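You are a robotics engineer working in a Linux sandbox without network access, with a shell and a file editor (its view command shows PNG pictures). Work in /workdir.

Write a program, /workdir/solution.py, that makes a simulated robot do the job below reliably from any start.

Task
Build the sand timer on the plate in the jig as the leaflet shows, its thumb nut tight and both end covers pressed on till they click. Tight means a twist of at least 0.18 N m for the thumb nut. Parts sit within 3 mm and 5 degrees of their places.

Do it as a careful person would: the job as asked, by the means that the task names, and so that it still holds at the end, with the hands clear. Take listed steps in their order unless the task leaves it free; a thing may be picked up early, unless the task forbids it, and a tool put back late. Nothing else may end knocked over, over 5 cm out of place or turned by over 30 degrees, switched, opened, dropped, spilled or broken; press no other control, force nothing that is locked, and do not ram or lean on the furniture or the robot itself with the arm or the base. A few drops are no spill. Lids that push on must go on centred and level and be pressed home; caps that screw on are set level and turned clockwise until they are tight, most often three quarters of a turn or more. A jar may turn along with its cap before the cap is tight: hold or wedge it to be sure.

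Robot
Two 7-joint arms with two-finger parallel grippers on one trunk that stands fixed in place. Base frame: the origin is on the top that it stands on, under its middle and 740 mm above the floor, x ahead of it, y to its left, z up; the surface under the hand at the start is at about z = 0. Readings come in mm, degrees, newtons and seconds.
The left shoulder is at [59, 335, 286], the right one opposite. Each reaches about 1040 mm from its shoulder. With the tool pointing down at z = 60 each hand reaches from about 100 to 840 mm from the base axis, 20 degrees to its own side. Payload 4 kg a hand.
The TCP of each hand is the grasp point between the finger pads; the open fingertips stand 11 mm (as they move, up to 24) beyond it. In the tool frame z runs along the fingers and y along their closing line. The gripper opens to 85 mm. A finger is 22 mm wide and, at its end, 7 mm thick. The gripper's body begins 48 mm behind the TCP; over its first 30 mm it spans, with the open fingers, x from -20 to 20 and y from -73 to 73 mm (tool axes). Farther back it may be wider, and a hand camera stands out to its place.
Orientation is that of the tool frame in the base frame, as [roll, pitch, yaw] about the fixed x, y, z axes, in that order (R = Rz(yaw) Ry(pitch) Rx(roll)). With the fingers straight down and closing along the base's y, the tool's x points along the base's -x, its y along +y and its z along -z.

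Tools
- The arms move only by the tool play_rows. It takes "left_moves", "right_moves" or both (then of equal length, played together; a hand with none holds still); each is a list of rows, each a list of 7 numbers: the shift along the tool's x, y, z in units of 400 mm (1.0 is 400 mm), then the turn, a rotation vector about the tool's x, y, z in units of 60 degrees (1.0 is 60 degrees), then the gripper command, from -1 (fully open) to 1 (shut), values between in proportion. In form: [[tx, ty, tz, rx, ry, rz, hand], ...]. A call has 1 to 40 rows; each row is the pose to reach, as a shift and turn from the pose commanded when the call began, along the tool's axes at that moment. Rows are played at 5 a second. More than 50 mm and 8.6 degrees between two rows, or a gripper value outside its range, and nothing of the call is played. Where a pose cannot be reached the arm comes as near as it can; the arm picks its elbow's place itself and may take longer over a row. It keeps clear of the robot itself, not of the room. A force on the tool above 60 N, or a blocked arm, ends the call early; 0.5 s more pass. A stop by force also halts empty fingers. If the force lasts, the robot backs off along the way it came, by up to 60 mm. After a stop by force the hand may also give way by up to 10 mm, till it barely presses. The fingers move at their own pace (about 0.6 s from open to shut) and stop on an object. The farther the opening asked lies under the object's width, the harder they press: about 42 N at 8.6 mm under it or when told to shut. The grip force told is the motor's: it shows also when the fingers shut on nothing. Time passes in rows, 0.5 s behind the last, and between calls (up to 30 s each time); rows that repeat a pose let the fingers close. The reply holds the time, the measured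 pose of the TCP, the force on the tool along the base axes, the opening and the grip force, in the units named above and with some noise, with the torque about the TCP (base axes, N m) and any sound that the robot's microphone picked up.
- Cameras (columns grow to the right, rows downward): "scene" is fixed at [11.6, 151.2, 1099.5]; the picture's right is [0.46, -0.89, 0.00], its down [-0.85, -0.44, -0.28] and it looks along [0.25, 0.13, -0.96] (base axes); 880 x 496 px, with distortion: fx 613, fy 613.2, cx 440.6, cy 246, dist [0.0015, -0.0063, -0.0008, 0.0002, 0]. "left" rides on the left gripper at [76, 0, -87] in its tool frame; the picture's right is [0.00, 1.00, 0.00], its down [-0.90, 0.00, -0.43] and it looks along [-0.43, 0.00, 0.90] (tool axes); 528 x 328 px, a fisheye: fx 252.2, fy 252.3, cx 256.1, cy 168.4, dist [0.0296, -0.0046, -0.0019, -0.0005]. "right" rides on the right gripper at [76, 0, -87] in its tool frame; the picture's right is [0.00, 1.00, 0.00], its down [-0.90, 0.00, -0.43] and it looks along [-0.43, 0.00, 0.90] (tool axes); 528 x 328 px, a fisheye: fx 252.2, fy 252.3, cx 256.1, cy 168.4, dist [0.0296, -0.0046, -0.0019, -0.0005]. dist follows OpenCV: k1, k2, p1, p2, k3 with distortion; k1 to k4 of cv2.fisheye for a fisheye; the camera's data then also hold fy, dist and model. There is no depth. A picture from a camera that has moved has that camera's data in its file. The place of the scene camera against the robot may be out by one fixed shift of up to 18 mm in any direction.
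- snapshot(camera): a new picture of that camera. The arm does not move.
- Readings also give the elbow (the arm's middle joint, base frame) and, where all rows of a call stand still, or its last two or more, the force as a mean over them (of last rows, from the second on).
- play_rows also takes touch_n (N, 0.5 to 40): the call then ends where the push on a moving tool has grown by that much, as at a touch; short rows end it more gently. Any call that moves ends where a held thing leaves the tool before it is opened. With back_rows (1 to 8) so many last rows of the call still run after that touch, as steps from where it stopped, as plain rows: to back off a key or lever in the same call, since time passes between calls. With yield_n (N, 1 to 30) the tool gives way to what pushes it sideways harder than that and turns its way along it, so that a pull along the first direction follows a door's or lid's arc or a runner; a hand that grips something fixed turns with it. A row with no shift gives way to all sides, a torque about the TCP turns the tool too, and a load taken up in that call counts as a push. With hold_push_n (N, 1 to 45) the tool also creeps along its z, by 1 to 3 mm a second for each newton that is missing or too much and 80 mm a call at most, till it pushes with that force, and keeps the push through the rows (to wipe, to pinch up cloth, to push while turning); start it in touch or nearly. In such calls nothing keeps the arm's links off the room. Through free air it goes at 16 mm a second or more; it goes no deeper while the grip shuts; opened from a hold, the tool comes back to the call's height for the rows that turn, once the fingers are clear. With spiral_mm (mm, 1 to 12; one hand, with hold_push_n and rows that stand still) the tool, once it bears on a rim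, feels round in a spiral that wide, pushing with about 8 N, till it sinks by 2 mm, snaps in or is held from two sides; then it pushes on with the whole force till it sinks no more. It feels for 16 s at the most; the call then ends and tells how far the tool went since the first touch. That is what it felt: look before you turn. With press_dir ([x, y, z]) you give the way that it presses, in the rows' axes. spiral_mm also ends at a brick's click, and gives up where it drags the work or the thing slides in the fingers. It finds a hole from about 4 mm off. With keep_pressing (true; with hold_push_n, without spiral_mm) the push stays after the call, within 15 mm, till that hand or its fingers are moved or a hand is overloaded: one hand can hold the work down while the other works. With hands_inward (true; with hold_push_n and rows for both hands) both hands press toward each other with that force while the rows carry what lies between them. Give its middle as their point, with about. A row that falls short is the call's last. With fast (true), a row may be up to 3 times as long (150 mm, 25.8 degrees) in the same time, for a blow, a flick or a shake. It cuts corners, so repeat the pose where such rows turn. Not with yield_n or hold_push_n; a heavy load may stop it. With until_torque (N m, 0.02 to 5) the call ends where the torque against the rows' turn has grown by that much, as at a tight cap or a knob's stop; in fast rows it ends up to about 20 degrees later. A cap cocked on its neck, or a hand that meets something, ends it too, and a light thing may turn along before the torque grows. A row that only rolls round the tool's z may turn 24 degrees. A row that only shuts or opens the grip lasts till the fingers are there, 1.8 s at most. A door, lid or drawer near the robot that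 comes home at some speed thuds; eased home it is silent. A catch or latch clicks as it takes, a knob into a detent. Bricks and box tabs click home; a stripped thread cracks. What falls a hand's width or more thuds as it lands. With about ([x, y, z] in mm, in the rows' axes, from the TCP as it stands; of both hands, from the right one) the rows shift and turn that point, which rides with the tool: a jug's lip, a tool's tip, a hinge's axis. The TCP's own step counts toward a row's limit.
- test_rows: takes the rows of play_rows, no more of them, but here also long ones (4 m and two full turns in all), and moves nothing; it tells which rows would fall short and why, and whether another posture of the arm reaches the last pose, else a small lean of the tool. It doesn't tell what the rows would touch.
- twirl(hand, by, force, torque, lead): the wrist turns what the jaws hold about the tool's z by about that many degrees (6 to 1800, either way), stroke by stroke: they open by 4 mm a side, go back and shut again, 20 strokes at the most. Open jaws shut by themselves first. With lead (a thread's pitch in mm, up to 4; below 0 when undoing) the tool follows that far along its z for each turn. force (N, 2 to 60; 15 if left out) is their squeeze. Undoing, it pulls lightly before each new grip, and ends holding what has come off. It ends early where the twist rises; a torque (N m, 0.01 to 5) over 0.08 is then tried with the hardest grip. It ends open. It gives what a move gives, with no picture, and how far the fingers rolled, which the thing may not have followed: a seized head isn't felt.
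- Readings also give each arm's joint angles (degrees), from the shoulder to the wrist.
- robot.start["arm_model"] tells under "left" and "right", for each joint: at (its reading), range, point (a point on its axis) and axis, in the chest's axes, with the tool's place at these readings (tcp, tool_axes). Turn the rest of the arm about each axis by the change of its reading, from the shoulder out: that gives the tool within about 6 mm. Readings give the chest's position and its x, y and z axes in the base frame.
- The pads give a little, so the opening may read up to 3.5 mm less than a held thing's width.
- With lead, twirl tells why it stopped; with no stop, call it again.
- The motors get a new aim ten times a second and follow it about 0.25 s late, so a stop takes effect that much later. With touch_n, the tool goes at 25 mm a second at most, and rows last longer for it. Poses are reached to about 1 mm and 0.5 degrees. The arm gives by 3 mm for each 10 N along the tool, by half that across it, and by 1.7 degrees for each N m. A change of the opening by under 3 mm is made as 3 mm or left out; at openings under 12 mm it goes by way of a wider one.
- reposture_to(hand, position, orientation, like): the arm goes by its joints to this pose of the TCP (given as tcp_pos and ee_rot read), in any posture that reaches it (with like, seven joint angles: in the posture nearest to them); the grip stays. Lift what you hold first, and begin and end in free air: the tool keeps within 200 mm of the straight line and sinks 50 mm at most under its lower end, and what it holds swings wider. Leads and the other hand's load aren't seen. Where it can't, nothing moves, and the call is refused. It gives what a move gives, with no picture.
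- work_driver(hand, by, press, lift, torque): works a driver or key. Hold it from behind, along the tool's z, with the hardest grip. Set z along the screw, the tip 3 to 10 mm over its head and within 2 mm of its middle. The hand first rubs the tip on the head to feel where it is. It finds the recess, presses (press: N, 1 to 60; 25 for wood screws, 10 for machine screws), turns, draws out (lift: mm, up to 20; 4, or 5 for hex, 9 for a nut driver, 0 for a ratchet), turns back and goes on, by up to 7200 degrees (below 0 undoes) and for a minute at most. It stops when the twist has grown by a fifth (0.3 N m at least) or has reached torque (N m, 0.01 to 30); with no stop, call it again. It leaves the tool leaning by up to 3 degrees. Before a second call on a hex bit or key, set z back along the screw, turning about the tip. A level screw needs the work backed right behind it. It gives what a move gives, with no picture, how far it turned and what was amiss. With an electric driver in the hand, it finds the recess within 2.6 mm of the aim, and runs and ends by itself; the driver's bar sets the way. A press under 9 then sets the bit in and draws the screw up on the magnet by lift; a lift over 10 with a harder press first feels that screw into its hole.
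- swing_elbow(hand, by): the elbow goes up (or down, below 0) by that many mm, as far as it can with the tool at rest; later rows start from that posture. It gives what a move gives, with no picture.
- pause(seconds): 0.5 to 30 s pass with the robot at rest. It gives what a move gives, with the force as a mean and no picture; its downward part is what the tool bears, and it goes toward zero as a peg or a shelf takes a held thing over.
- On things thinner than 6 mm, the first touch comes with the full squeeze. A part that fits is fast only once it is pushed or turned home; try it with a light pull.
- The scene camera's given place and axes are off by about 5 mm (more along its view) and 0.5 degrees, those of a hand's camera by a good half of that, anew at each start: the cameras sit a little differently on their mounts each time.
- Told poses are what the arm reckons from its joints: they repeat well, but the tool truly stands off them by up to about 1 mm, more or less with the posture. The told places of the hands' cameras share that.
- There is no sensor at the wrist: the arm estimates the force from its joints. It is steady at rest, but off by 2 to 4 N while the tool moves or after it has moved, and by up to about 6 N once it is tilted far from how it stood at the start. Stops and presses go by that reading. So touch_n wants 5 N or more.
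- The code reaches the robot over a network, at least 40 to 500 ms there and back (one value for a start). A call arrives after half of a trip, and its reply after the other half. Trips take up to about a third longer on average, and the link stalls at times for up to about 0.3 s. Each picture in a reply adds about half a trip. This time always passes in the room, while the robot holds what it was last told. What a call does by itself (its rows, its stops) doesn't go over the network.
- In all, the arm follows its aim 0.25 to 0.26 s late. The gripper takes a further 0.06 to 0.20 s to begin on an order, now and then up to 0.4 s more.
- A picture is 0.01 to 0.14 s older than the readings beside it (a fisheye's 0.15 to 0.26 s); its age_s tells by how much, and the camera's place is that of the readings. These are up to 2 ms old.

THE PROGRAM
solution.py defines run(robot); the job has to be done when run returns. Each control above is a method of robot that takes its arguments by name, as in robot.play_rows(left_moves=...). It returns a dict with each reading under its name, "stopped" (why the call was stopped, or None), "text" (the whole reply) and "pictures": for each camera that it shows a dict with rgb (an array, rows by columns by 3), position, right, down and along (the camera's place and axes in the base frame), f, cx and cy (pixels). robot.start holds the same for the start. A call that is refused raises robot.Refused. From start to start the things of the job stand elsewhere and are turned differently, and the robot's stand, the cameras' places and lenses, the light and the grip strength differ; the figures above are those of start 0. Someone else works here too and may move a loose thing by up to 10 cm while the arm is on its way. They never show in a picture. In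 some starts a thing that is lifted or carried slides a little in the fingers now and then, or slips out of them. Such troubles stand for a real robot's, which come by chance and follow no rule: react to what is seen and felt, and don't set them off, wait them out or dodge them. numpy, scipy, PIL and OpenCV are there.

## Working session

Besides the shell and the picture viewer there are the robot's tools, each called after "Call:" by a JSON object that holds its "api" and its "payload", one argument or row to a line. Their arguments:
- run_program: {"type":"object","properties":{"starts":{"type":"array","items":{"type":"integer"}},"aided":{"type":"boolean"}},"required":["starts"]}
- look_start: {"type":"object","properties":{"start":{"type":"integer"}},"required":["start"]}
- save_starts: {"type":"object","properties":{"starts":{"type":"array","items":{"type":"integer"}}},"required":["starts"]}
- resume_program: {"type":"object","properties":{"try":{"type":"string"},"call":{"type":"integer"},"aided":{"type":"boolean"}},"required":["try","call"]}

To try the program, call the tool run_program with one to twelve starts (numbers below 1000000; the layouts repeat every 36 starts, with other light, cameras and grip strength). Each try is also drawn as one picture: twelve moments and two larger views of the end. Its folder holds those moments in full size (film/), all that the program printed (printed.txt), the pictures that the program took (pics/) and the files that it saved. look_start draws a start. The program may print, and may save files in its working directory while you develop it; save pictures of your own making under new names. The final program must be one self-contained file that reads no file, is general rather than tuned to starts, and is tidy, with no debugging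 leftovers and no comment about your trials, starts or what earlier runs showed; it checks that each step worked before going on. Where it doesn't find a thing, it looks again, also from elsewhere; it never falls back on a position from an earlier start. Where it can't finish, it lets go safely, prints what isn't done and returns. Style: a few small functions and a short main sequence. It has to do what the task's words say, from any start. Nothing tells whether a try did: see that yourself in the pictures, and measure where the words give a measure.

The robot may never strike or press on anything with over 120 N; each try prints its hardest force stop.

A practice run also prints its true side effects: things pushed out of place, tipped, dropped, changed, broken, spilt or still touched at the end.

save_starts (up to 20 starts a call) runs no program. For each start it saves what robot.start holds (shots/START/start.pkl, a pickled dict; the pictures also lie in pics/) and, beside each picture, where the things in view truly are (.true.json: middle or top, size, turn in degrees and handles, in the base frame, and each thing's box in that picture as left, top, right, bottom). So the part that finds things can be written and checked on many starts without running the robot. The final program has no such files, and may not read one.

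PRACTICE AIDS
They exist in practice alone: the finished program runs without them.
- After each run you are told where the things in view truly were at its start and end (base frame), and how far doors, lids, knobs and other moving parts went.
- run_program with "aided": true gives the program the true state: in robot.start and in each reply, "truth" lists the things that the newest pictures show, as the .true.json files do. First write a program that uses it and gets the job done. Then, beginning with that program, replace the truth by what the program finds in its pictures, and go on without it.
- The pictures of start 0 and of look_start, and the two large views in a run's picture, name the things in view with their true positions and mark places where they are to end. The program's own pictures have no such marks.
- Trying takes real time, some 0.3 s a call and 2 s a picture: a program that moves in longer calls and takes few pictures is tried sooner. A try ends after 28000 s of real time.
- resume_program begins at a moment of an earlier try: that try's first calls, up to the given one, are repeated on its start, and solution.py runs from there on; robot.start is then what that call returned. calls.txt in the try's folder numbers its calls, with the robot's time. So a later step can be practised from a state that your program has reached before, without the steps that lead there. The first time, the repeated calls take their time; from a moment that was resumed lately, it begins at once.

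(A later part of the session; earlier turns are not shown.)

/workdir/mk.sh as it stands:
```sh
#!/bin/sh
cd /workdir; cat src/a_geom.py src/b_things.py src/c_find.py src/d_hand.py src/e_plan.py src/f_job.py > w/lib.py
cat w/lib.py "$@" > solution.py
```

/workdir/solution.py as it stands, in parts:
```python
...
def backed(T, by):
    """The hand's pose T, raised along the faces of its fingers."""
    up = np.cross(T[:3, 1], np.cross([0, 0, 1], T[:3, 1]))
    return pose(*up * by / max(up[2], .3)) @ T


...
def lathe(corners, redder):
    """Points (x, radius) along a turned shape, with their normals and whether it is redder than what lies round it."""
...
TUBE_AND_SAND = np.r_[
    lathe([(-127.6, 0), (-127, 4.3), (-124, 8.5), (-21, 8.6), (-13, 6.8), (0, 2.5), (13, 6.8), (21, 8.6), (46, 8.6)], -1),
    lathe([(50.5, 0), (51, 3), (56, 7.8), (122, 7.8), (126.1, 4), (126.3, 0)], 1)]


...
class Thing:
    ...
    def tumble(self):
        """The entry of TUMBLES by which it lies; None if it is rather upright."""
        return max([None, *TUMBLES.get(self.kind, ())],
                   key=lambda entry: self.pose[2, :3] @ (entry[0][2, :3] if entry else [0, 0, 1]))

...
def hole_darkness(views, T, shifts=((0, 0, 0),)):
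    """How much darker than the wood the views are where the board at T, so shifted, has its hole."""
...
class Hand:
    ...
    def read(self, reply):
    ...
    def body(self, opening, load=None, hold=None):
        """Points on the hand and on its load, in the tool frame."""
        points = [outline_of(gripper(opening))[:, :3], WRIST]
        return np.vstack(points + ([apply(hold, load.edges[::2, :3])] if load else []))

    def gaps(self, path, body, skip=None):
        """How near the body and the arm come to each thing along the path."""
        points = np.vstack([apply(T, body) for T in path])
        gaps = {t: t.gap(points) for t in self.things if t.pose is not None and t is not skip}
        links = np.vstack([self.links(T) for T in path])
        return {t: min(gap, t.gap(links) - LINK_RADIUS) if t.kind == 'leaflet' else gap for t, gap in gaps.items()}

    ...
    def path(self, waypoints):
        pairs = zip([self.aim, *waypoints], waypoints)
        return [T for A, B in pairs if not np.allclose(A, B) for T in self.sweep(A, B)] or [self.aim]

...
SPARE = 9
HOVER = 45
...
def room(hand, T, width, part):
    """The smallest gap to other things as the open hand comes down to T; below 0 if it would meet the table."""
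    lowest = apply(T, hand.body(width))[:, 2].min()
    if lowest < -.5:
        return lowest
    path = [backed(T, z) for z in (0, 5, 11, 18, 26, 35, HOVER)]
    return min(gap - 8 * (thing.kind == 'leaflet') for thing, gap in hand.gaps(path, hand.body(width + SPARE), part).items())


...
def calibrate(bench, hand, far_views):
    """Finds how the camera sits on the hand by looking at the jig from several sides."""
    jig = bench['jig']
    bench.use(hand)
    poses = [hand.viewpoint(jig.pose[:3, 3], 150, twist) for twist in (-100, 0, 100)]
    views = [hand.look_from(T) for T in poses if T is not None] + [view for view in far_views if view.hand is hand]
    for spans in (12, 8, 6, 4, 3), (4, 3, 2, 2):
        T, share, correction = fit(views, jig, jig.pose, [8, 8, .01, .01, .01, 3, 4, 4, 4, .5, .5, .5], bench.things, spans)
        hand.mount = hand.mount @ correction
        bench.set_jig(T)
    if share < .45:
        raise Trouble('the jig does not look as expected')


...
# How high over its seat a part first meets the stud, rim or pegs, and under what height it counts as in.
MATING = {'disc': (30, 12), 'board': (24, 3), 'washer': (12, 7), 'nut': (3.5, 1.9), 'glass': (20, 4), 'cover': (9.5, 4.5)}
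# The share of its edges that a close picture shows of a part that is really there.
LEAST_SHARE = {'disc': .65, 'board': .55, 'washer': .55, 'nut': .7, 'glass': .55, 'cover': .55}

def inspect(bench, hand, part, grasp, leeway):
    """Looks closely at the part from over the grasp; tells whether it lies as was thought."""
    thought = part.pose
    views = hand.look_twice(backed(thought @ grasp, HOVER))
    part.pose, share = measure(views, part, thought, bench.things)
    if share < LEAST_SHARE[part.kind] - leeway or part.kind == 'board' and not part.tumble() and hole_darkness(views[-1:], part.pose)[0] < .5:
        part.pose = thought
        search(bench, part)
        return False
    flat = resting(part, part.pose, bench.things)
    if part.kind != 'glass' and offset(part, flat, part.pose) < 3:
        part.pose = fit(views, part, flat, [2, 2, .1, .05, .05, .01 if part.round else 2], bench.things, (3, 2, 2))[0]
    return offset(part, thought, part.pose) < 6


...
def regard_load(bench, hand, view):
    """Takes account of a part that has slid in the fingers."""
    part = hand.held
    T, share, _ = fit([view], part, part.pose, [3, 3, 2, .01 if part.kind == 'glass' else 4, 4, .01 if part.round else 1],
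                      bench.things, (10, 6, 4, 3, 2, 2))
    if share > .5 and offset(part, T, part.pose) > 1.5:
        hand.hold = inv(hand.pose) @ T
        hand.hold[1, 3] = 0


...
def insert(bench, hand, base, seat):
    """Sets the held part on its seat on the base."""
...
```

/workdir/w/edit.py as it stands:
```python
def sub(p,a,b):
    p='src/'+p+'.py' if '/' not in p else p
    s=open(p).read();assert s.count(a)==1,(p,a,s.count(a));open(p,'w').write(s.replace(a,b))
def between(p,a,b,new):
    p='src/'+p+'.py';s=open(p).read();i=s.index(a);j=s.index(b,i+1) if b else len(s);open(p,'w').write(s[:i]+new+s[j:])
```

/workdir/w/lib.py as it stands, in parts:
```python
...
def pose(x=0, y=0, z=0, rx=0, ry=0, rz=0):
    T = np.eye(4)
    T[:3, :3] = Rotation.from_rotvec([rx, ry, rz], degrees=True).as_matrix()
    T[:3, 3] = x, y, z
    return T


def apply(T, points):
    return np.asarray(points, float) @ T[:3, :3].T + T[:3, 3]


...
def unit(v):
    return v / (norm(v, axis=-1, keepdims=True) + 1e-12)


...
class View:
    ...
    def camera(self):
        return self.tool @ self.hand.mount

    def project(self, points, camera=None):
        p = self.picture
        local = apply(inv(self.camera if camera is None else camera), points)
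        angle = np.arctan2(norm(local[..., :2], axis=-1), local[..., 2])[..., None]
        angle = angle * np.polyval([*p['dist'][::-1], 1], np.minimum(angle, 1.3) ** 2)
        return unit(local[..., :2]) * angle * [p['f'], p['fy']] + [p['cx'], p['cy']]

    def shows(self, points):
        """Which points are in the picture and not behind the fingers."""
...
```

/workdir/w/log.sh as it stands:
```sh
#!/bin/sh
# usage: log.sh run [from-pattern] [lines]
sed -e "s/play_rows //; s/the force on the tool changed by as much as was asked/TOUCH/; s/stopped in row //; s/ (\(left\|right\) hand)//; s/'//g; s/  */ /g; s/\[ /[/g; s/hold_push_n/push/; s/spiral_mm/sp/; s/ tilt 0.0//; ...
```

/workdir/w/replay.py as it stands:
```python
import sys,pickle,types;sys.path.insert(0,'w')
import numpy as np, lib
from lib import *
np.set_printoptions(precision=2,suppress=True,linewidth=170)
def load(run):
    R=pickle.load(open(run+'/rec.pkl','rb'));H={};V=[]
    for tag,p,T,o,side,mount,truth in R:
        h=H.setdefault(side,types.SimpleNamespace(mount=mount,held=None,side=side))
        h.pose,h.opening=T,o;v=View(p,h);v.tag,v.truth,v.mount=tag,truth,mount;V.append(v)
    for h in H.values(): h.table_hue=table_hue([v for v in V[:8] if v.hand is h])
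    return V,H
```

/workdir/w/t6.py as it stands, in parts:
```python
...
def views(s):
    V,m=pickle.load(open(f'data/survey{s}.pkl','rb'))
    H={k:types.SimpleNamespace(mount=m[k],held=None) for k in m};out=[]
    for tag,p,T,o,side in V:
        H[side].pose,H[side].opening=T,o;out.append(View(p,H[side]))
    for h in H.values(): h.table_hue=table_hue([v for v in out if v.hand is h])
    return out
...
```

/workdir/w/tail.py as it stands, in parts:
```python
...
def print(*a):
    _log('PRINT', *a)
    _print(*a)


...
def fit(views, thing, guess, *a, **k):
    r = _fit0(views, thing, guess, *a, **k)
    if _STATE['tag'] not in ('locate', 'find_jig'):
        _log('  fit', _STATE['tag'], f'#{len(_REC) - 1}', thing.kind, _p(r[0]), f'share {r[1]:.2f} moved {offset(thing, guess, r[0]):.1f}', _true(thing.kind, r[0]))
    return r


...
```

```bash
cd /workdir; python3 - <<'E'
import sys;sys.path.insert(0,'w')
from edit import *
sub('a_geom',"""    lathe([(-127.6, 0), (-127, 4.3), (-124, 8.5), (-21, 8.6), (-13, 6.8), (0, 2.5), (13, 6.8), (21, 8.6), (46, 8.6)], -1),
""","""    lathe([(-127.6, 0), (-127, 4.3), (-124, 8.5), (-21, 8.6), (-13, 6.8), (0, 2.5),
           (13, 6.8), (21, 8.6), (46, 8.6)], -1),
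""")
sub('e_plan',"""    path = [backed(T, z) for z in (0, 5, 11, 18, 26, 35, HOVER)]
    return min(gap - 8 * (thing.kind == 'leaflet') for thing, gap in hand.gaps(path, hand.body(width + SPARE), part).items())
""","""    gaps = hand.gaps([backed(T, z) for z in (0, 5, 11, 18, 26, 35, HOVER)], hand.body(width + SPARE), part)
    return min(gap - 8 * (thing.kind == 'leaflet') for thing, gap in gaps.items())
""")
sub('f_job',"""    for spans in (12, 8, 6, 4, 3), (4, 3, 2, 2):
        T, share, correction = fit(views, jig, jig.pose, [8, 8, .01, .01, .01, 3, 4, 4, 4, .5, .5, .5], bench.things, spans)
""","""    slack = [8, 8, .01, .01, .01, 3] + [4, 4, 4, .5, .5, .5]
    for spans in (12, 8, 6, 4, 3), (4, 3, 2, 2):
        T, share, correction = fit(views, jig, jig.pose, slack, bench.things, spans)
""")
sub('f_job',"""MATING = {'disc': (30, 12), 'board': (24, 3), 'washer': (12, 7), 'nut': (3.5, 1.9), 'glass': (20, 4), 'cover': (9.5, 4.5)}
""","""MATING = {'disc': (30, 12), 'board': (24, 3), 'washer': (12, 7), 'nut': (3.5, 1.9), 'glass': (20, 4),
          'cover': (9.5, 4.5)}
""")
sub('f_job',"""    if share < LEAST_SHARE[part.kind] - leeway or part.kind == 'board' and not part.tumble() and hole_darkness(views[-1:], part.pose)[0] < .5:
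""","""    hole_missed = part.kind == 'board' and not part.tumble() and hole_darkness(views[-1:], part.pose)[0] < .5
    if share < LEAST_SHARE[part.kind] - leeway or hole_missed:
""")
sub('f_job',"""    T, share, _ = fit([view], part, part.pose, [3, 3, 2, .01 if part.kind == 'glass' else 4, 4, .01 if part.round else 1],
                      bench.things, (10, 6, 4, 3, 2, 2))
""","""    slack = [3, 3, 2, .01 if part.kind == 'glass' else 4, 4, .01 if part.round else 1]
    T, share, _ = fit([view], part, part.pose, slack, bench.things, (10, 6, 4, 3, 2, 2))
""")
E
./mk.sh w/tail.py; awk 'length>120{print FILENAME":"FNR": "length}' src/*.py; python3 -c "import ast;ast.parse(open('solution.py').read())"
```

```text
(no output)
```

Call:
{"api": "run_program", "payload": {
  "starts": [60,61,62,63,64,65,66,67,68,69,70,71],
  "aided": false
}}

```text
start 60: the program ran to its end; ended at 756 s after 396 calls; force stops 0; side effects: none; picture: runs/027_start60/film.png
truly, at the start (base frame, mm): spacer disc middle [508.0, 65.0, 16.0], turned -180.0 degrees; brass washer middle [441.0, 71.0, 15.0], turned -178.0 degrees; scale board middle [693.0, -119.0, 25.0], turned 18.0 degrees; sand glass middle [222.0, -111.0, 20.0], turned 93.0 degrees; thumb nut middle [361.0, 212.0, 6.0], turned -146.0 degrees; end cover middle [357.0, 103.0, 9.0], turned -179.0 degrees; end cover middle [43.0, 142.0, 9.0], turned -67.0 degrees; wall plate middle [360.0, -70.0, 34.0], turned -180.0 degrees; leaflet middle [368.0, -368.0, 133.0], turned -178.0 degrees
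truly, at the end (base frame, mm): scale board middle [361.0, -70.0, 57.0], turned 0.0 degrees; sand glass middle [360.0, -70.0, 71.0], turned -180.0 degrees; thumb nut middle [360.0, -70.0, 52.0], turned -177.0 degrees; end cover middle [484.0, -69.0, 80.0], turned -180.0 degrees; end cover middle [238.0, -71.0, 80.0], turned -180.0 degrees

start 61: the program ran to its end; ended at 818 s after 428 calls; force stops 0; side effects: none; picture: runs/027_start61/film.png
truly, at the start (base frame, mm): spacer disc middle [185.0, 358.0, 16.0], turned -90.0 degrees; brass washer middle [185.0, 292.0, 15.0], turned -90.0 degrees; scale board middle [352.0, 545.0, 25.0], turned 110.0 degrees; sand glass middle [303.0, -91.0, 9.0], turned -57.0 degrees; thumb nut middle [70.0, 167.0, 6.0], turned 45.0 degrees; end cover middle [87.0, 57.0, 9.0], turned -67.0 degrees; end cover middle [291.0, -139.0, 9.0], turned -126.0 degrees; leaflet middle [546.0, 192.0, 133.0], turned -90.0 degrees; wall plate middle [320.0, 210.0, 34.0], turned -90.0 degrees
truly, at the end (base frame, mm): scale board middle [320.0, 210.0, 57.0], turned -90.0 degrees; sand glass middle [320.0, 209.0, 71.0], turned -90.0 degrees; thumb nut middle [320.0, 210.0, 52.0], turned -128.0 degrees; end cover middle [320.0, 87.0, 80.0], turned -90.0 degrees; end cover middle [320.0, 333.0, 80.0], turned 90.0 degrees
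nut: the fingers did not close on it; looking again

start 62: the program ran to its end; ended at 716 s after 374 calls; force stops 0; side effects: none; picture: runs/027_start62/film.png
truly, at the start (base frame, mm): spacer disc middle [184.0, 315.0, 16.0], turned -87.0 degrees; brass washer middle [185.0, 242.0, 15.0], turned -90.0 degrees; scale board middle [390.0, 420.0, 25.0], turned -2.0 degrees; sand glass middle [258.0, -42.0, 12.0], turned -45.0 degrees; thumb nut middle [238.0, 344.0, 6.0], turned 166.0 degrees; end cover middle [414.0, -39.0, 9.0], turned -68.0 degrees; end cover middle [238.0, -187.0, 9.0], turned 33.0 degrees; leaflet middle [569.0, 138.0, 133.0], turned -92.0 degrees; wall plate middle [320.0, 160.0, 34.0], turned -90.0 degrees
truly, at the end (base frame, mm): scale board middle [320.0, 161.0, 57.0], turned -90.0 degrees; sand glass middle [320.0, 161.0, 71.0], turned -90.0 degrees; thumb nut middle [320.0, 160.0, 52.0], turned 119.0 degrees; end cover middle [320.0, 284.0, 80.0], turned 90.0 degrees; end cover middle [320.0, 38.0, 80.0], turned 90.0 degrees

start 63: the program ran to its end; ended at 850 s after 410 calls; force stops 0; side effects: none; picture: runs/027_start63/film.png
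truly, at the start (base frame, mm): spacer disc middle [235.0, 208.0, 16.0], turned -90.0 degrees; brass washer middle [235.0, 142.0, 15.0], turned -90.0 degrees; scale board middle [274.0, 379.0, 25.0], turned 45.0 degrees; sand glass middle [258.0, -68.0, 17.0], turned -176.0 degrees; thumb nut middle [344.0, -129.0, 6.0], turned 161.0 degrees; end cover middle [506.0, -133.0, 9.0], turned 104.0 degrees; end cover middle [272.0, -255.0, 9.0], turned -75.0 degrees; leaflet middle [580.0, 128.0, 133.0], turned -91.0 degrees; wall plate middle [370.0, 60.0, 34.0], turned -90.0 degrees
truly, at the end (base frame, mm): scale board middle [370.0, 60.0, 57.0], turned -90.0 degrees; sand glass middle [370.0, 59.0, 71.0], turned 90.0 degrees; thumb nut middle [370.0, 60.0, 52.0], turned 173.0 degrees; end cover middle [369.0, 183.0, 80.0], turned 91.0 degrees; end cover middle [370.0, -63.0, 80.0], turned -90.0 degrees

start 64: the program ran to its end; ended at 927 s after 453 calls; force stops 0; side effects: none; picture: runs/027_start64/film.png
truly, at the start (base frame, mm): spacer disc middle [185.0, 158.0, 16.0], turned -90.0 degrees; brass washer middle [185.0, 92.0, 15.0], turned -90.0 degrees; scale board middle [338.0, 232.0, 25.0], turned 175.0 degrees; sand glass middle [227.0, -187.0, 17.0], turned -157.0 degrees; thumb nut middle [113.0, 232.0, 6.0], turned -27.0 degrees; end cover middle [35.0, -97.0, 9.0], turned -43.0 degrees; end cover middle [280.0, -304.0, 9.0], turned -26.0 degrees; leaflet middle [551.0, -60.0, 133.0], turned -100.0 degrees; wall plate middle [320.0, 10.0, 34.0], turned -90.0 degrees
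truly, at the end (base frame, mm): scale board middle [320.0, 9.0, 57.0], turned -90.0 degrees; sand glass middle [320.0, 9.0, 71.0], turned 90.0 degrees; thumb nut middle [320.0, 10.0, 52.0], turned 30.0 degrees; end cover middle [320.0, 132.0, 80.0], turned -90.0 degrees; end cover middle [320.0, -114.0, 80.0], turned 90.0 degrees
glass: it slipped out of the fingers; looking whether it fell into place
glass: it does not sit right; looking again

start 65: the program ran to its end; ended at 855 s after 422 calls; force stops 0; side effects: none; picture: runs/027_start65/film.png
truly, at the start (base frame, mm): spacer disc middle [185.0, 208.0, 16.0], turned -90.0 degrees; brass washer middle [188.0, 144.0, 15.0], turned -81.0 degrees; scale board middle [316.0, 419.0, 25.0], turned 59.0 degrees; sand glass middle [383.0, -273.0, 9.0], turned -178.0 degrees; thumb nut middle [267.0, 246.0, 6.0], turned 54.0 degrees; end cover middle [82.0, -134.0, 9.0], turned -117.0 degrees; end cover middle [390.0, -186.0, 9.0], turned -139.0 degrees; leaflet middle [541.0, -24.0, 133.0], turned -89.0 degrees; wall plate middle [320.0, 60.0, 34.0], turned -90.0 degrees
truly, at the end (base frame, mm): scale board middle [320.0, 59.0, 57.0], turned -90.0 degrees; sand glass middle [320.0, 58.0, 71.0], turned -90.0 degrees; thumb nut middle [320.0, 60.0, 52.0], turned 32.0 degrees; end cover middle [319.0, 182.0, 80.0], turned -90.0 degrees; end cover middle [321.0, -64.0, 80.0], turned -90.0 degrees
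board: it slipped out of the fingers; looking again
nut: the fingers did not close on it; looking again

start 66: the program ran to its end; ended at 705 s after 374 calls; force stops 0; side effects: none; picture: runs/027_start66/film.png
truly, at the start (base frame, mm): spacer disc middle [447.0, -116.0, 16.0], turned 2.0 degrees; brass washer middle [508.0, -115.0, 15.0], turned 0.0 degrees; scale board middle [311.0, -141.0, 25.0], turned 106.0 degrees; sand glass middle [638.0, -147.0, 9.0], turned 180.0 degrees; thumb nut middle [403.0, 91.0, 6.0], turned -144.0 degrees; end cover middle [749.0, -195.0, 9.0], turned 98.0 degrees; end cover middle [846.0, 93.0, 9.0], turned 4.0 degrees; leaflet middle [639.0, 284.0, 133.0], turned -7.0 degrees; wall plate middle [590.0, 20.0, 34.0], turned 0.0 degrees
truly, at the end (base frame, mm): scale board middle [590.0, 20.0, 57.0], turned 180.0 degrees; sand glass middle [591.0, 20.0, 71.0], turned 180.0 degrees; thumb nut middle [590.0, 20.0, 52.0], turned -148.0 degrees; end cover middle [467.0, 20.0, 80.0], turned 0.0 degrees; end cover middle [713.0, 20.0, 80.0], turned 0.0 degrees

start 67: the program ran to its end; ended at 691 s after 369 calls; force stops 0; side effects: none; picture: runs/027_start67/film.png
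truly, at the start (base frame, mm): spacer disc middle [235.0, 108.0, 16.0], turned -90.0 degrees; brass washer middle [235.0, 42.0, 15.0], turned -90.0 degrees; scale board middle [377.0, 339.0, 25.0], turned 46.0 degrees; sand glass middle [238.0, -77.0, 13.0], turned 122.0 degrees; thumb nut middle [141.0, -101.0, 6.0], turned 113.0 degrees; end cover middle [284.0, -66.0, 9.0], turned -161.0 degrees; end cover middle [374.0, -334.0, 9.0], turned 69.0 degrees; leaflet middle [644.0, 35.0, 133.0], turned -102.0 degrees; wall plate middle [370.0, -40.0, 34.0], turned -90.0 degrees
truly, at the end (base frame, mm): scale board middle [370.0, -40.0, 57.0], turned -90.0 degrees; sand glass middle [370.0, -39.0, 71.0], turned 90.0 degrees; thumb nut middle [370.0, -40.0, 52.0], turned 123.0 degrees; end cover middle [371.0, 83.0, 80.0], turned 90.0 degrees; end cover middle [369.0, -163.0, 80.0], turned 90.0 degrees

start 68: the program ran to its end; ended at 742 s after 374 calls; force stops 0; side effects: none; picture: runs/027_start68/film.png
truly, at the start (base frame, mm): spacer disc middle [235.0, 308.0, 16.0], turned -90.0 degrees; brass washer middle [235.0, 242.0, 15.0], turned -90.0 degrees; scale board middle [302.0, 481.0, 25.0], turned -56.0 degrees; sand glass middle [418.0, -119.0, 9.0], turned 71.0 degrees; thumb nut middle [143.0, -86.0, 6.0], turned -156.0 degrees; end cover middle [320.0, -56.0, 9.0], turned 72.0 degrees; end cover middle [316.0, -147.0, 9.0], turned -79.0 degrees; wall plate middle [370.0, 160.0, 34.0], turned -90.0 degrees; leaflet middle [640.0, 172.0, 133.0], turned -89.0 degrees
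truly, at the end (base frame, mm): scale board middle [370.0, 160.0, 57.0], turned -90.0 degrees; sand glass middle [370.0, 160.0, 71.0], turned 90.0 degrees; thumb nut middle [370.0, 160.0, 52.0], turned -130.0 degrees; end cover middle [370.0, 283.0, 80.0], turned 90.0 degrees; end cover middle [371.0, 37.0, 80.0], turned -90.0 degrees

start 69: the program ran to its end; ended at 893 s after 387 calls; force stops 0; side effects: none; picture: runs/027_start69/film.png
truly, at the start (base frame, mm): spacer disc middle [235.0, 208.0, 16.0], turned -90.0 degrees; brass washer middle [235.0, 142.0, 15.0], turned -90.0 degrees; scale board middle [341.0, 357.0, 25.0], turned -18.0 degrees; sand glass middle [393.0, -265.0, 9.0], turned -112.0 degrees; thumb nut middle [115.0, -155.0, 6.0], turned -53.0 degrees; end cover middle [367.0, -158.0, 9.0], turned -74.0 degrees; end cover middle [475.0, -192.0, 9.0], turned 32.0 degrees; leaflet middle [620.0, 143.0, 133.0], turned -90.0 degrees; wall plate middle [370.0, 60.0, 34.0], turned -90.0 degrees
truly, at the end (base frame, mm): scale board middle [370.0, 59.0, 57.0], turned -90.0 degrees; sand glass middle [370.0, 59.0, 71.0], turned -90.0 degrees; thumb nut middle [370.0, 60.0, 52.0], turned -26.0 degrees; end cover middle [370.0, 182.0, 80.0], turned -90.0 degrees; end cover middle [370.0, -64.0, 80.0], turned 91.0 degrees

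start 70: the program ran to its end; ended at 731 s after 401 calls; force stops 0; side effects: none; picture: runs/027_start70/film.png
truly, at the start (base frame, mm): spacer disc middle [235.0, 308.0, 16.0], turned -90.0 degrees; brass washer middle [235.0, 242.0, 15.0], turned -90.0 degrees; scale board middle [378.0, 518.0, 25.0], turned 61.0 degrees; sand glass middle [371.0, 2.0, 19.0], turned -29.0 degrees; thumb nut middle [282.0, 303.0, 6.0], turned -88.0 degrees; end cover middle [220.0, 120.0, 9.0], turned 105.0 degrees; end cover middle [394.0, -211.0, 9.0], turned -40.0 degrees; wall plate middle [370.0, 160.0, 34.0], turned -90.0 degrees; leaflet middle [653.0, 71.0, 133.0], turned -90.0 degrees
truly, at the end (base frame, mm): scale board middle [370.0, 161.0, 57.0], turned -90.0 degrees; sand glass middle [370.0, 160.0, 71.0], turned -90.0 degrees; thumb nut middle [370.0, 160.0, 52.0], turned -64.0 degrees; end cover middle [370.0, 38.0, 80.0], turned 90.0 degrees; end cover middle [370.0, 284.0, 80.0], turned -90.0 degrees

start 71: the program ran to its end; ended at 808 s after 386 calls; force stops 0; side effects: none; picture: runs/027_start71/film.png
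truly, at the start (base frame, mm): spacer disc middle [392.0, -65.0, 16.0], turned 0.0 degrees; brass washer middle [458.0, -65.0, 15.0], turned 0.0 degrees; scale board middle [455.0, -196.0, 25.0], turned -179.0 degrees; sand glass middle [686.0, 135.0, 9.0], turned -5.0 degrees; thumb nut middle [569.0, -116.0, 6.0], turned -90.0 degrees; end cover middle [730.0, 37.0, 9.0], turned -109.0 degrees; end cover middle [801.0, 61.0, 9.0], turned -11.0 degrees; wall plate middle [540.0, 70.0, 34.0], turned 0.0 degrees; leaflet middle [647.0, 330.0, 133.0], turned -11.0 degrees
truly, at the end (base frame, mm): brass washer middle [540.0, 70.0, 45.0], turned 45.0 degrees; scale board middle [540.0, 70.0, 57.0], turned 180.0 degrees; sand glass middle [539.0, 70.0, 71.0], turned 0.0 degrees; thumb nut middle [540.0, 70.0, 52.0], turned -94.0 degrees; end cover middle [417.0, 70.0, 80.0], turned 180.0 degrees; end cover middle [663.0, 70.0, 80.0], turned 0.0 degrees
```

```bash
cd /workdir; for s in 60 61 62 63 64 65 66 67 68 69 70 71; do echo "$s torque: $(grep -c 'torque asked for' runs/027_start$s/log.txt) snaps: $(grep -c 'heard.*snap' runs/027_start$s/log.txt) other: $(grep -o 'heard.*' runs/027_start$s/log.txt | grep -v snap | tr '\n' ';') $(tail -1 runs/027_start$s/log.txt)"; done; w/log.sh 027_start61 'picked nut' 42; echo; w/log.sh 027_start65 'picked nut' 36
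```

```text
60 torque: 1 snaps: 2 other:  [396 756s] end; cpu 44.791975134
61 torque: 1 snaps: 2 other:  [428 818s] end; cpu 58.438499866
62 torque: 1 snaps: 2 other:  [374 716s] end; cpu 41.782387263
63 torque: 1 snaps: 2 other:  [410 850s] end; cpu 45.80061836
64 torque: 1 snaps: 2 other:  [453 927s] end; cpu 62.949951923
65 torque: 1 snaps: 2 other:  [422 855s] end; cpu 89.954545384
66 torque: 1 snaps: 2 other:  [374 704s] end; cpu 40.160780933
67 torque: 1 snaps: 2 other:  [369 691s] end; cpu 38.036246473
68 torque: 1 snaps: 2 other:  [374 742s] end; cpu 39.346364525
69 torque: 1 snaps: 2 other:  [387 893s] end; cpu 39.762755296
70 torque: 1 snaps: 2 other:  [401 731s] end; cpu 39.930149883
71 torque: 1 snaps: 2 other:  [386 808s] end; cpu 47.364327949
[196 335s] picked nut right [0.4 -0.7 28.7] yaw -60 tilt 168 opening 25.5
[196 335s] insert nut goal tcp [319.7 209. 81.5]
[204 347s] fit regard_load #40 nut [320.1 208.7 68.5] yaw -150.2 tilt 1.1 share 1.00 moved 1 
[204 347s] fit insert #40 board [320.8 209.2 32. ] yaw -90.1 share 0.85 moved 0.8 
[209 352s] r {touch_n: 6} z 81.3 F [0.5, -3, 3.8] w 25.5 
[217 359s] fit sits #42 nut [320.8 210.3 53.3] yaw -150.1 tilt 0.2 share 0.94 moved 1.3 
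[217 359s] fit sits #42 nut [320.8 210.2 53.4] yaw -150.1 tilt 0.2 share 0.92 moved 0 
[217 359s] sits True
[223 364s] fit tighten #44 nut [320.8 210.2 53.3] yaw -150.1 tilt 0.2 share 0.85 moved 1.2 
[223 364s] fit tighten #44 nut [320.8 210.2 53.3] yaw -150.1 tilt 0.2 share 0.82 moved 0 
[233 374s] r {push: 6} z 74.9 F [-1.2, -3.4, 5.4] w 26 
[234 423s] twirl r {hand: right, by: 720, force: 20, torque: 0.28, lead: 1} z 73.8 F [1, -1.1, 1.3] w 38.7 
[244 437s] r {push: 6} z 76.2 F [-0.3, -2.7, 5.5] w 26 
[245 486s] twirl r {hand: right, by: 720, force: 20, torque: 0.28, lead: 1} z 74.1 F [0.3, -1.5, -0.6] w 38.7 
[255 501s] r {push: 6} z 75.1 F [-1.2, -5.3, 6.2] w 25.5 
[256 550s] twirl r {hand: right, by: 720, force: 20, torque: 0.28, lead: 1} z 73 F [1.1, -1, 0.3] w 38.5 
[266 565s] r {push: 6} z 75.9 F [-0.7, -3, 7] w 25.3 
[267 578s] twirl r {hand: right, by: 720, force: 20, torque: 0.28, lead: 1} z 75.6 F [-0.1, -0.2, 0.1] w 38.7 the twist at the wrist rose to the torque asked for 
[275 585s] fit sits #46 nut [320.5 209.8 47.3] yaw -90.1 tilt 0.1 share 0.89 moved 0.8 
[275 585s] fit sits #46 nut [320.5 209.8 47.3] yaw -90.1 tilt 0.1 share 0.86 moved 0 
[275 585s] sits True
[284 609s] fit inspect #48 glass [303. -91.1 9.8] yaw -56.4 tilt 0.4 share 0.97 moved 1.5 
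[284 609s] fit inspect #48 glass [303. -91.1 9.8] yaw -56.4 tilt 0.4 share 0.95 moved 0 
[289 614s] l {touch_n: 6} z 28.8 F [0.3, 1.1, 1.6] w 26.8 
[291 617s] picked glass left [85. 0. 18.8] yaw 0 tilt 180 opening 18
[291 617s] insert glass goal tcp [320.6 123.7 89.6]
[297 625s] fit regard_load #50 glass [320.7 209.9 109.5] yaw -90.1 tilt 0.2 share 0.95 moved 3.6 
[297 625s] fit insert #50 board [320.8 208.9 32. ] yaw -89.9 share 0.77 moved 0.7 
[302 631s] l {touch_n: 6} z 90.9 F [0.2, 0.6, 1.8] w 18 w 9: TOUCH 
[310 638s] fit sits #52 glass [320.5 207.5 71.4] yaw -90 tilt 0.3 share 0.92 moved 1.8 
[310 638s] fit sits #52 glass [320.5 207.5 71.4] yaw -90 tilt 0.3 share 0.89 moved 0 
[310 638s] sits True
[320 664s] fit inspect #54 cover [87.2 56.6 0.1] yaw 112.6 tilt 0.5 share 0.91 moved 0.8 
[320 664s] fit inspect #54 cover [87.2 56.6 0.2] yaw 112.6 tilt 0.5 share 0.93 moved 0 
[320 664s] fit inspect #54 cover [87.1 56.6 0. ] yaw 112.6 share 0.92 moved 0.1 
[325 669s] r {touch_n: 6} z 27.9 F [1.3, -0.1, 1.2] w 43.6 
[327 672s] picked cover right [0. -0.6 28.4] yaw -90 tilt 168 opening 34.1
[327 672s] PUT DOWN cover [300.7 -0.1 0.1] yaw 120
[330 676s] fit regard_load #55 cover [299. -0.4 26.4] yaw 120.1 tilt 0.5 share 0.86 moved 0.8 
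[335 683s] r {touch_n: 6} z 27.9 F [0, -1, 0.6] w 34.1 7: TOUCH 
[344 694s] fit inspect #57 cover [301.7 0.3 0.6] yaw 119.8 tilt 0.2 share 0.89 moved 1.1 
[344 694s] fit inspect #57 cover [301.7 0.4 0.6] yaw 119.8 tilt 0.2 share 0.88 moved 0 

[219 400s] picked nut right [-0. 0. 26.9] yaw 60 tilt 180 opening 25.5
[219 400s] insert nut goal tcp [319.7 58.8 78.8]
[225 407s] fit regard_load #45 nut [319.2 58.9 68.3] yaw 0.2 tilt 0.3 share 0.94 moved 0.3 
[225 407s] fit insert #45 board [319.7 59. 32. ] yaw -89.8 share 0.80 moved 0.2 
[230 413s] r {touch_n: 6} z 79 F [0.7, -0.9, 3.1] w 25.5 4: TOUCH 
[238 422s] fit sits #47 nut [319.9 59. 53.6] yaw 0.2 tilt 0.1 share 0.88 moved 1 
[238 422s] fit sits #47 nut [319.9 59.1 53.6] yaw 0.2 tilt 0.1 share 0.91 moved 0 
[238 422s] sits True
[245 431s] fit tighten #49 nut [320.1 59.1 53.7] yaw 0.2 tilt 0.1 share 0.91 moved 1.1 
[245 431s] fit tighten #49 nut [320. 59.1 53.7] yaw 0.2 tilt 0.1 share 0.92 moved 0 
[256 443s] r {push: 6} z 75.2 F [-1.3, -1, 7.2] w 25.5 
[257 492s] twirl r {hand: right, by: 720, force: 20, torque: 0.28, lead: 1} z 73.4 F [0, 0.3, 1] w 38.7 
[267 508s] r {push: 6} z 75.2 F [-1.6, -1.5, 5.4] w 25.5 
[268 557s] twirl r {hand: right, by: 720, force: 20, torque: 0.28, lead: 1} z 73.5 F [-0.3, -0.8, -0.2] w 38.7 
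[278 573s] r {push: 6} z 75.6 F [0.7, -1.9, 4.3] w 25.5 
[279 622s] twirl r {hand: right, by: 720, force: 20, torque: 0.28, lead: 1} z 74.2 F [-0.1, -0.2, 1] w 38.7 
[289 639s] r {push: 6} z 75.5 F [-1.4, -2.6, 5.6] w 25.5 
[290 654s] twirl r {hand: right, by: 720, force: 20, torque: 0.28, lead: 1} z 75.4 F [1.6, -0.6, 1.7] w 38.7 the twist at the wrist rose to the torque asked for 
[298 663s] fit sits #51 nut [320.1 59.1 47.3] yaw -89.8 tilt 0.2 share 0.87 moved 0.6 
[298 663s] fit sits #51 nut [320.1 59. 47.3] yaw -89.8 tilt 0.2 share 0.86 moved 0 
[298 663s] sits True
[308 687s] fit inspect #53 glass [382.6 -273.5 8.7] yaw -178 share 0.95 moved 1.5 
[308 687s] fit inspect #53 glass [382.6 -273.5 8.7] yaw -178 share 0.92 moved 0 
[313 694s] l {touch_n: 6} z 27.5 F [-1, 1.9, 0.7] w 26.7 
[315 696s] picked glass left [36. 0. 18.8] yaw 0 tilt 180 opening 18
[315 696s] insert glass goal tcp [319.8 23.4 89.5]
[322 708s] fit regard_load #55 glass [318.3 58.8 110.2] yaw -90.1 tilt 4.7 share 0.77 moved 10.9 
[322 708s] fit insert #55 board [319.9 59.1 32. ] yaw -89.7 share 0.84 moved 0.6 
[327 715s] l {touch_n: 6} z 90 F [0, -1.6, 0.2] w 18 w 9: TOUCH 
[335 723s] fit sits #57 glass [319.9 58.1 70. ] yaw -89.6 tilt 0.4 share 0.77 moved 2.1 
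[335 723s] fit sits #57 glass [319.9 58.1 70. ] yaw -89.6 tilt 0.4 share 0.72 moved 0 
[335 723s] sits True
[341 730s] fit inspect #59 cover [390. -185.6 0.5] yaw 40.8 tilt 0.5 share 0.82 moved 0.8 
[341 730s] fit inspect #59 cover [390. -185.7 0.5] yaw 40.8 tilt 0.5 share 0.84 moved 0 
[341 730s] fit inspect #59 cover [390.1 -185.5 0. ] yaw 40.9 share 0.82 moved 0.2 
[346 737s] l {touch_n: 6} z 23.1 F [-1.7, 0.8, 0.3] w 60.9 
```

View /workdir/runs/027_start64/film.png

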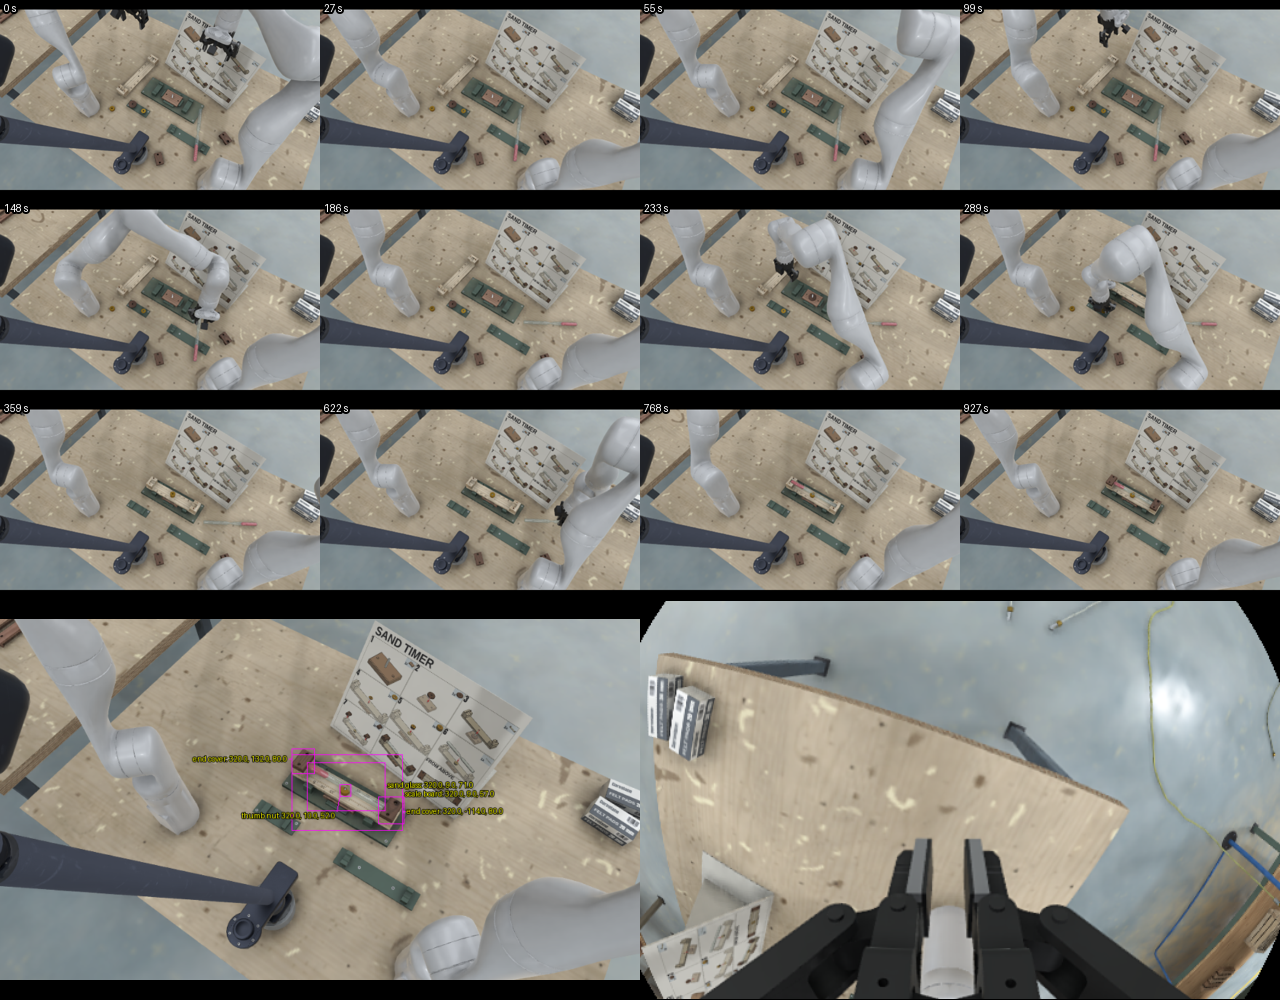

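```bash
cd /workdir; for s in 61 65; do w/log.sh 027_start$s . 400 | grep -B7 -A12 'did not close'; echo; done;  w/log.sh 027_start64 . 400 | grep -B8 -A22 'slipped out'
```

```text
[159 276s] fit sits #31 washer [320.8 208.3 43.9] yaw 44.9 tilt 0.7 share 0.84 moved 0.7 
[159 276s] fit sits #31 washer [320.8 208.3 43.9] yaw 44.9 tilt 0.7 share 0.70 moved 0 
[159 276s] sits True
[165 284s] fit inspect #33 nut [70.6 167.1 0.7] yaw 0 tilt 0.1 share 0.95 moved 0.8 
[165 284s] fit inspect #33 nut [70.6 167.1 0.7] yaw 0 tilt 0.1 share 0.96 moved 0 
[165 284s] fit inspect #33 nut [70.6 166.8 0. ] yaw 0 share 0.93 moved 0.3 
[170 289s] r {touch_n: 6} z 26.6 F [0.1, -0.8, 0.8] w 35.6 
[172 292s] PRINT nut: the fingers did not close on it; looking again
[173 293s] SEARCH nut
[182 310s] locate nut [78.7 229.9 -0. ] yaw 0
[189 327s] fit inspect #38 nut [78.6 229.9 0.5] yaw 0 tilt 0.1 share 0.97 moved 0.6 
[189 327s] fit inspect #38 nut [78.6 229.9 0.5] yaw 0 tilt 0.1 share 0.98 moved 0 
[189 327s] fit inspect #38 nut [78.5 230.2 0. ] yaw 0 share 0.96 moved 0.3 
[194 332s] r {touch_n: 6} z 28.6 F [0.2, -0.3, 0.5] w 34.3 
[196 335s] picked nut right [0.4 -0.7 28.7] yaw -60 tilt 168 opening 25.5
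[196 335s] insert nut goal tcp [319.7 209. 81.5]
[204 347s] fit regard_load #40 nut [320.1 208.7 68.5] yaw -150.2 tilt 1.1 share 1.00 moved 1 
[204 347s] fit insert #40 board [320.8 209.2 32. ] yaw -90.1 share 0.85 moved 0.8 
[209 352s] r {touch_n: 6} z 81.3 F [0.5, -3, 3.8] w 25.5 
[217 359s] fit sits #42 nut [320.8 210.3 53.3] yaw -150.1 tilt 0.2 share 0.94 moved 1.3 

[183 346s] fit sits #36 washer [319.8 59.5 44.8] yaw 60.2 tilt 0.5 share 0.77 moved 1 
[183 346s] fit sits #36 washer [319.8 59.6 44.7] yaw 60.2 tilt 0.5 share 0.74 moved 0 
[183 346s] sits True
[189 354s] fit inspect #38 nut [266.9 245.1 0.5] yaw 0 tilt 0.2 share 0.97 moved 1 
[189 354s] fit inspect #38 nut [266.9 245.2 0.5] yaw 0 tilt 0.2 share 0.96 moved 0 
[189 354s] fit inspect #38 nut [267. 244.9 0. ] yaw 0 share 0.97 moved 0.3 
[194 360s] r {touch_n: 6} z 27 F [1.4, -0.8, 3.2] w 35.7 
[196 363s] PRINT nut: the fingers did not close on it; looking again
[197 364s] SEARCH nut
[206 378s] locate nut [323.3 262.5 0.2] yaw -0
[212 390s] fit inspect #43 nut [323.3 262.8 1.3] yaw -0 share 0.97 moved 1.2 
[212 390s] fit inspect #43 nut [323.3 262.9 1.3] yaw -0 share 0.96 moved 0 
[212 390s] fit inspect #43 nut [323.2 262.3 0. ] yaw -0 share 0.92 moved 0.5 
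[217 397s] r {touch_n: 6} z 25.7 F [-0.6, -1, 2] w 34.5 
[219 400s] picked nut right [-0. 0. 26.9] yaw 60 tilt 180 opening 25.5
[219 400s] insert nut goal tcp [319.7 58.8 78.8]
[225 407s] fit regard_load #45 nut [319.2 58.9 68.3] yaw 0.2 tilt 0.3 share 0.94 moved 0.3 
[225 407s] fit insert #45 board [319.7 59. 32. ] yaw -89.8 share 0.80 moved 0.2 
[230 413s] r {touch_n: 6} z 79 F [0.7, -0.9, 3.1] w 25.5 4: TOUCH 
[238 422s] fit sits #47 nut [319.9 59. 53.6] yaw 0.2 tilt 0.1 share 0.88 moved 1 

[266 596s] fit sits #44 nut [319.6 9.7 47.5] yaw -90.2 tilt 0.3 share 0.90 moved 0 
[266 596s] sits True
[274 612s] fit inspect #46 glass [360. -291.4 8.7] yaw -59.8 tilt 0.6 share 0.92 moved 3.2 
[274 612s] fit inspect #46 glass [360. -291.4 8.7] yaw -59.8 tilt 0.6 share 0.96 moved 0.1 
[279 619s] r {touch_n: 6} z 27.6 F [-1, 0, 1.6] w 26.9 
[281 622s] picked glass right [36. 0. 18.8] yaw 0 tilt 180 opening 17.9
[281 622s] insert glass goal tcp [320.6 44.9 89.7]
[286 634s] r {} z 130.2 F [-0.2, -0.6, 1.6] w 5.5 3: the held thing left the tool 
[286 634s] PRINT glass: it slipped out of the fingers; looking whether it fell into place
[294 644s] fit sits #49 glass [321. 12.9 66.9] yaw 91.6 tilt 0.4 share 0.41 moved 8.3 
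[294 644s] fit sits #49 glass [321. 12.9 66.9] yaw 91.6 tilt 0.4 share 0.37 moved 0 
[294 644s] sits False
[300 650s] fit sits #51 glass [319.4 12.4 65.4] yaw 90.2 tilt 0.9 share 0.41 moved 8.6 
[300 650s] fit sits #51 glass [319.4 12.4 65.4] yaw 90.2 tilt 0.9 share 0.48 moved 0 
[300 650s] sits False
[300 650s] PRINT glass: it does not sit right; looking again
[300 650s] SEARCH glass
[309 666s] locate glass [354.4 26.7 49.1] yaw 128.4 tilt 18.5
[316 678s] fit inspect #56 glass [354.8 26.8 46.5] yaw 128.5 tilt 18.3 share 0.79 moved 2.9 
[316 678s] fit inspect #56 glass [354.8 26.8 46.5] yaw 128.5 tilt 18.3 share 0.69 moved 0 
[321 685s] r {touch_n: 6} z 80.6 F [-1.6, -0.3, 1.6] w 26.9 
[323 688s] picked glass right [50. 0. 18.8] yaw 0 tilt 180 opening 17.9
[323 688s] insert glass goal tcp [320.6 58.7 90.2]
[329 695s] fit regard_load #58 glass [321.5 8.5 110.5] yaw 90 tilt 1.2 share 0.89 moved 3.3 
[329 695s] fit insert #58 board [320.2 9.5 32. ] yaw -90.1 share 0.87 moved 1.2 
[334 702s] r {touch_n: 6} z 90 F [-0.7, -0.9, 2.8] w 17.9 9: TOUCH 
[342 711s] fit sits #60 glass [320.4 8.8 70.6] yaw 90 share 0.91 moved 0.9 
[342 711s] fit sits #60 glass [320.4 8.8 70.6] yaw 89.9 share 0.88 moved 0 
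[342 711s] sits True
[352 733s] fit inspect #62 cover [278.8 -306. 1.3] yaw 154.5 tilt 0.3 share 0.24 moved 3 
[352 733s] fit inspect #62 cover [278.8 -306. 1.3] yaw 154.5 tilt 0.3 share 0.21 moved 0 
```

```bash
cd /workdir; ls w/*.png pics data | head -60; ls runs/027_start60 runs/027_start60/film
```

```text
w/a.png
w/b.png
w/layouts.png
w/sheet0.png
w/sheet1.png
w/sheet2.png

data:
glass17.pkl
survey0.pkl
survey1.pkl
survey10.pkl
survey11.pkl
survey12.pkl
survey13.pkl
survey14.pkl
survey15.pkl
survey16.pkl
survey17.pkl
survey18.pkl
survey19.pkl
survey2.pkl
survey20.pkl
survey21.pkl
survey22.pkl
survey23.pkl
survey24.pkl
survey25.pkl
survey26.pkl
survey27.pkl
survey28.pkl
survey29.pkl
survey3.pkl
survey30.pkl
survey31.pkl
survey32.pkl
survey33.pkl
survey34.pkl
survey35.pkl
survey4.pkl
survey5.pkl
survey6.pkl
survey7.pkl
survey8.pkl
survey9.pkl

pics:
runs/027_start60:
calls.txt
film
film.png
joints.txt
log.txt
pics
printed.txt
rec.pkl
solution.py

runs/027_start60/film:
00_0s.png
01_27s.png
02_49s.png
03_78s.png
04_104s.png
05_154s.png
06_193s.png
07_251s.png
08_316s.png
09_479s.png
10_633s.png
11_756s.png
```

```bash
cd /workdir; cat > w/leaf.py <<'E'
from replay import *
import glob
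best=[]
for run in sorted(glob.glob('runs/025_start*')):
    V,H=load(run)
    l=next(t for v in V for t in v.truth or [] if t['name']=='leaflet')
    j=next(t for v in V for t in v.truth or [] if t['name']=='wall plate')
    L=pose(*l['centre'][:2],rz=l['yaw'])
    if apply(inv(L),j['centre'])[1]>0: L=L@pose(rz=180)
    u,w=np.meshgrid(np.arange(-210,210,.35),np.arange(1,0,-.35/296))
    P=apply(L,np.dstack([u,-96+134*w,265*w]))
    n=L[:3,:3]@unit(np.array([0,-265,134.]))
    for i,v in enumerate(V):
        v.hand.mount=v.mount
        S=P[::40,::40].reshape(-1,3);sh=v.shows(S)
        r=v.camera[:3,3]-S
        q=(sh*np.maximum(unit(r)@n,0)/norm(r,axis=1)**2).mean()*1e6*sh.mean()
        best.append((q,run,i,cv2.remap(v.picture['rgb'],np.float32(v.project(P)),None,cv2.INTER_CUBIC) if q>3 else None))
        best=sorted(best,key=lambda b:-b[0])[:4]
print([b[:3] for b in best])
cv2.imwrite('w/a.png',best[0][3][...,::-1])
E
OMP_NUM_THREADS=1 python3 w/leaf.py
```

```text
[(np.float64(3.063554587432303), 'runs/025_start44', 1), (np.float64(3.006642052737301), 'runs/025_start36', 45), (np.float64(2.9709946101418083), 'runs/025_start36', 1), (np.float64(2.6792180706486093), 'runs/025_start43', 1)]
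```

View /workdir/w/a.png

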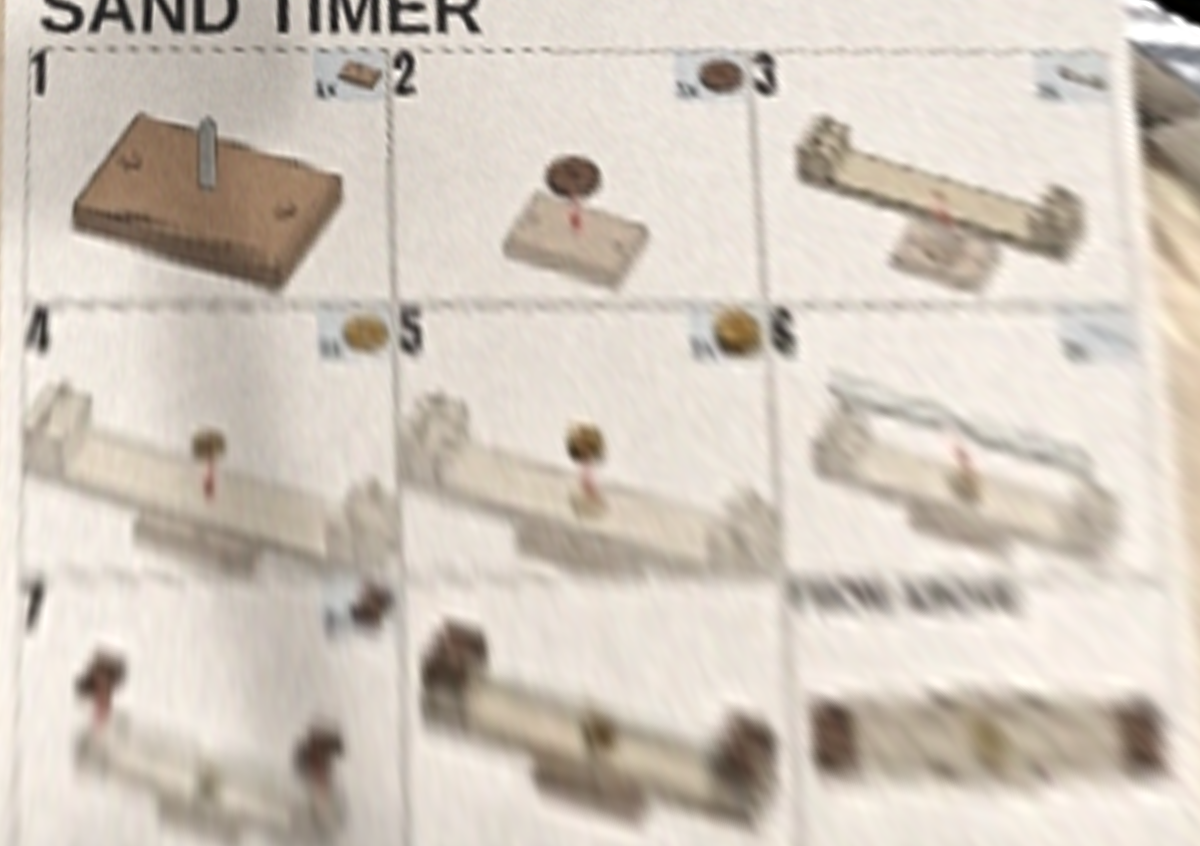

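```bash
cd /workdir; ls runs | head -8; ls runs/00[1-4]_start0 runs/00[1-4]_start0/pics | head -70
```

```text
002_start1
004_start0
005_start0
006_start0
007_start0
008_start0
009_start0
010_start0
runs/004_start0:
calls.txt
film
film.png
pics
printed.txt
solution.py

runs/004_start0/pics:
000_left.json
000_left.png
000_right.json
000_right.png
000_scene.json
000_scene.png
003_left.json
003_left.png
006_left.json
006_left.png
008_left.json
008_left.png
011_left.json
011_left.png
013_left.json
013_left.png
015_left.json
015_left.png
018_left.json
018_left.png
020_left.json
020_left.png
022_left.json
022_left.png
025_left.json
025_left.png
```

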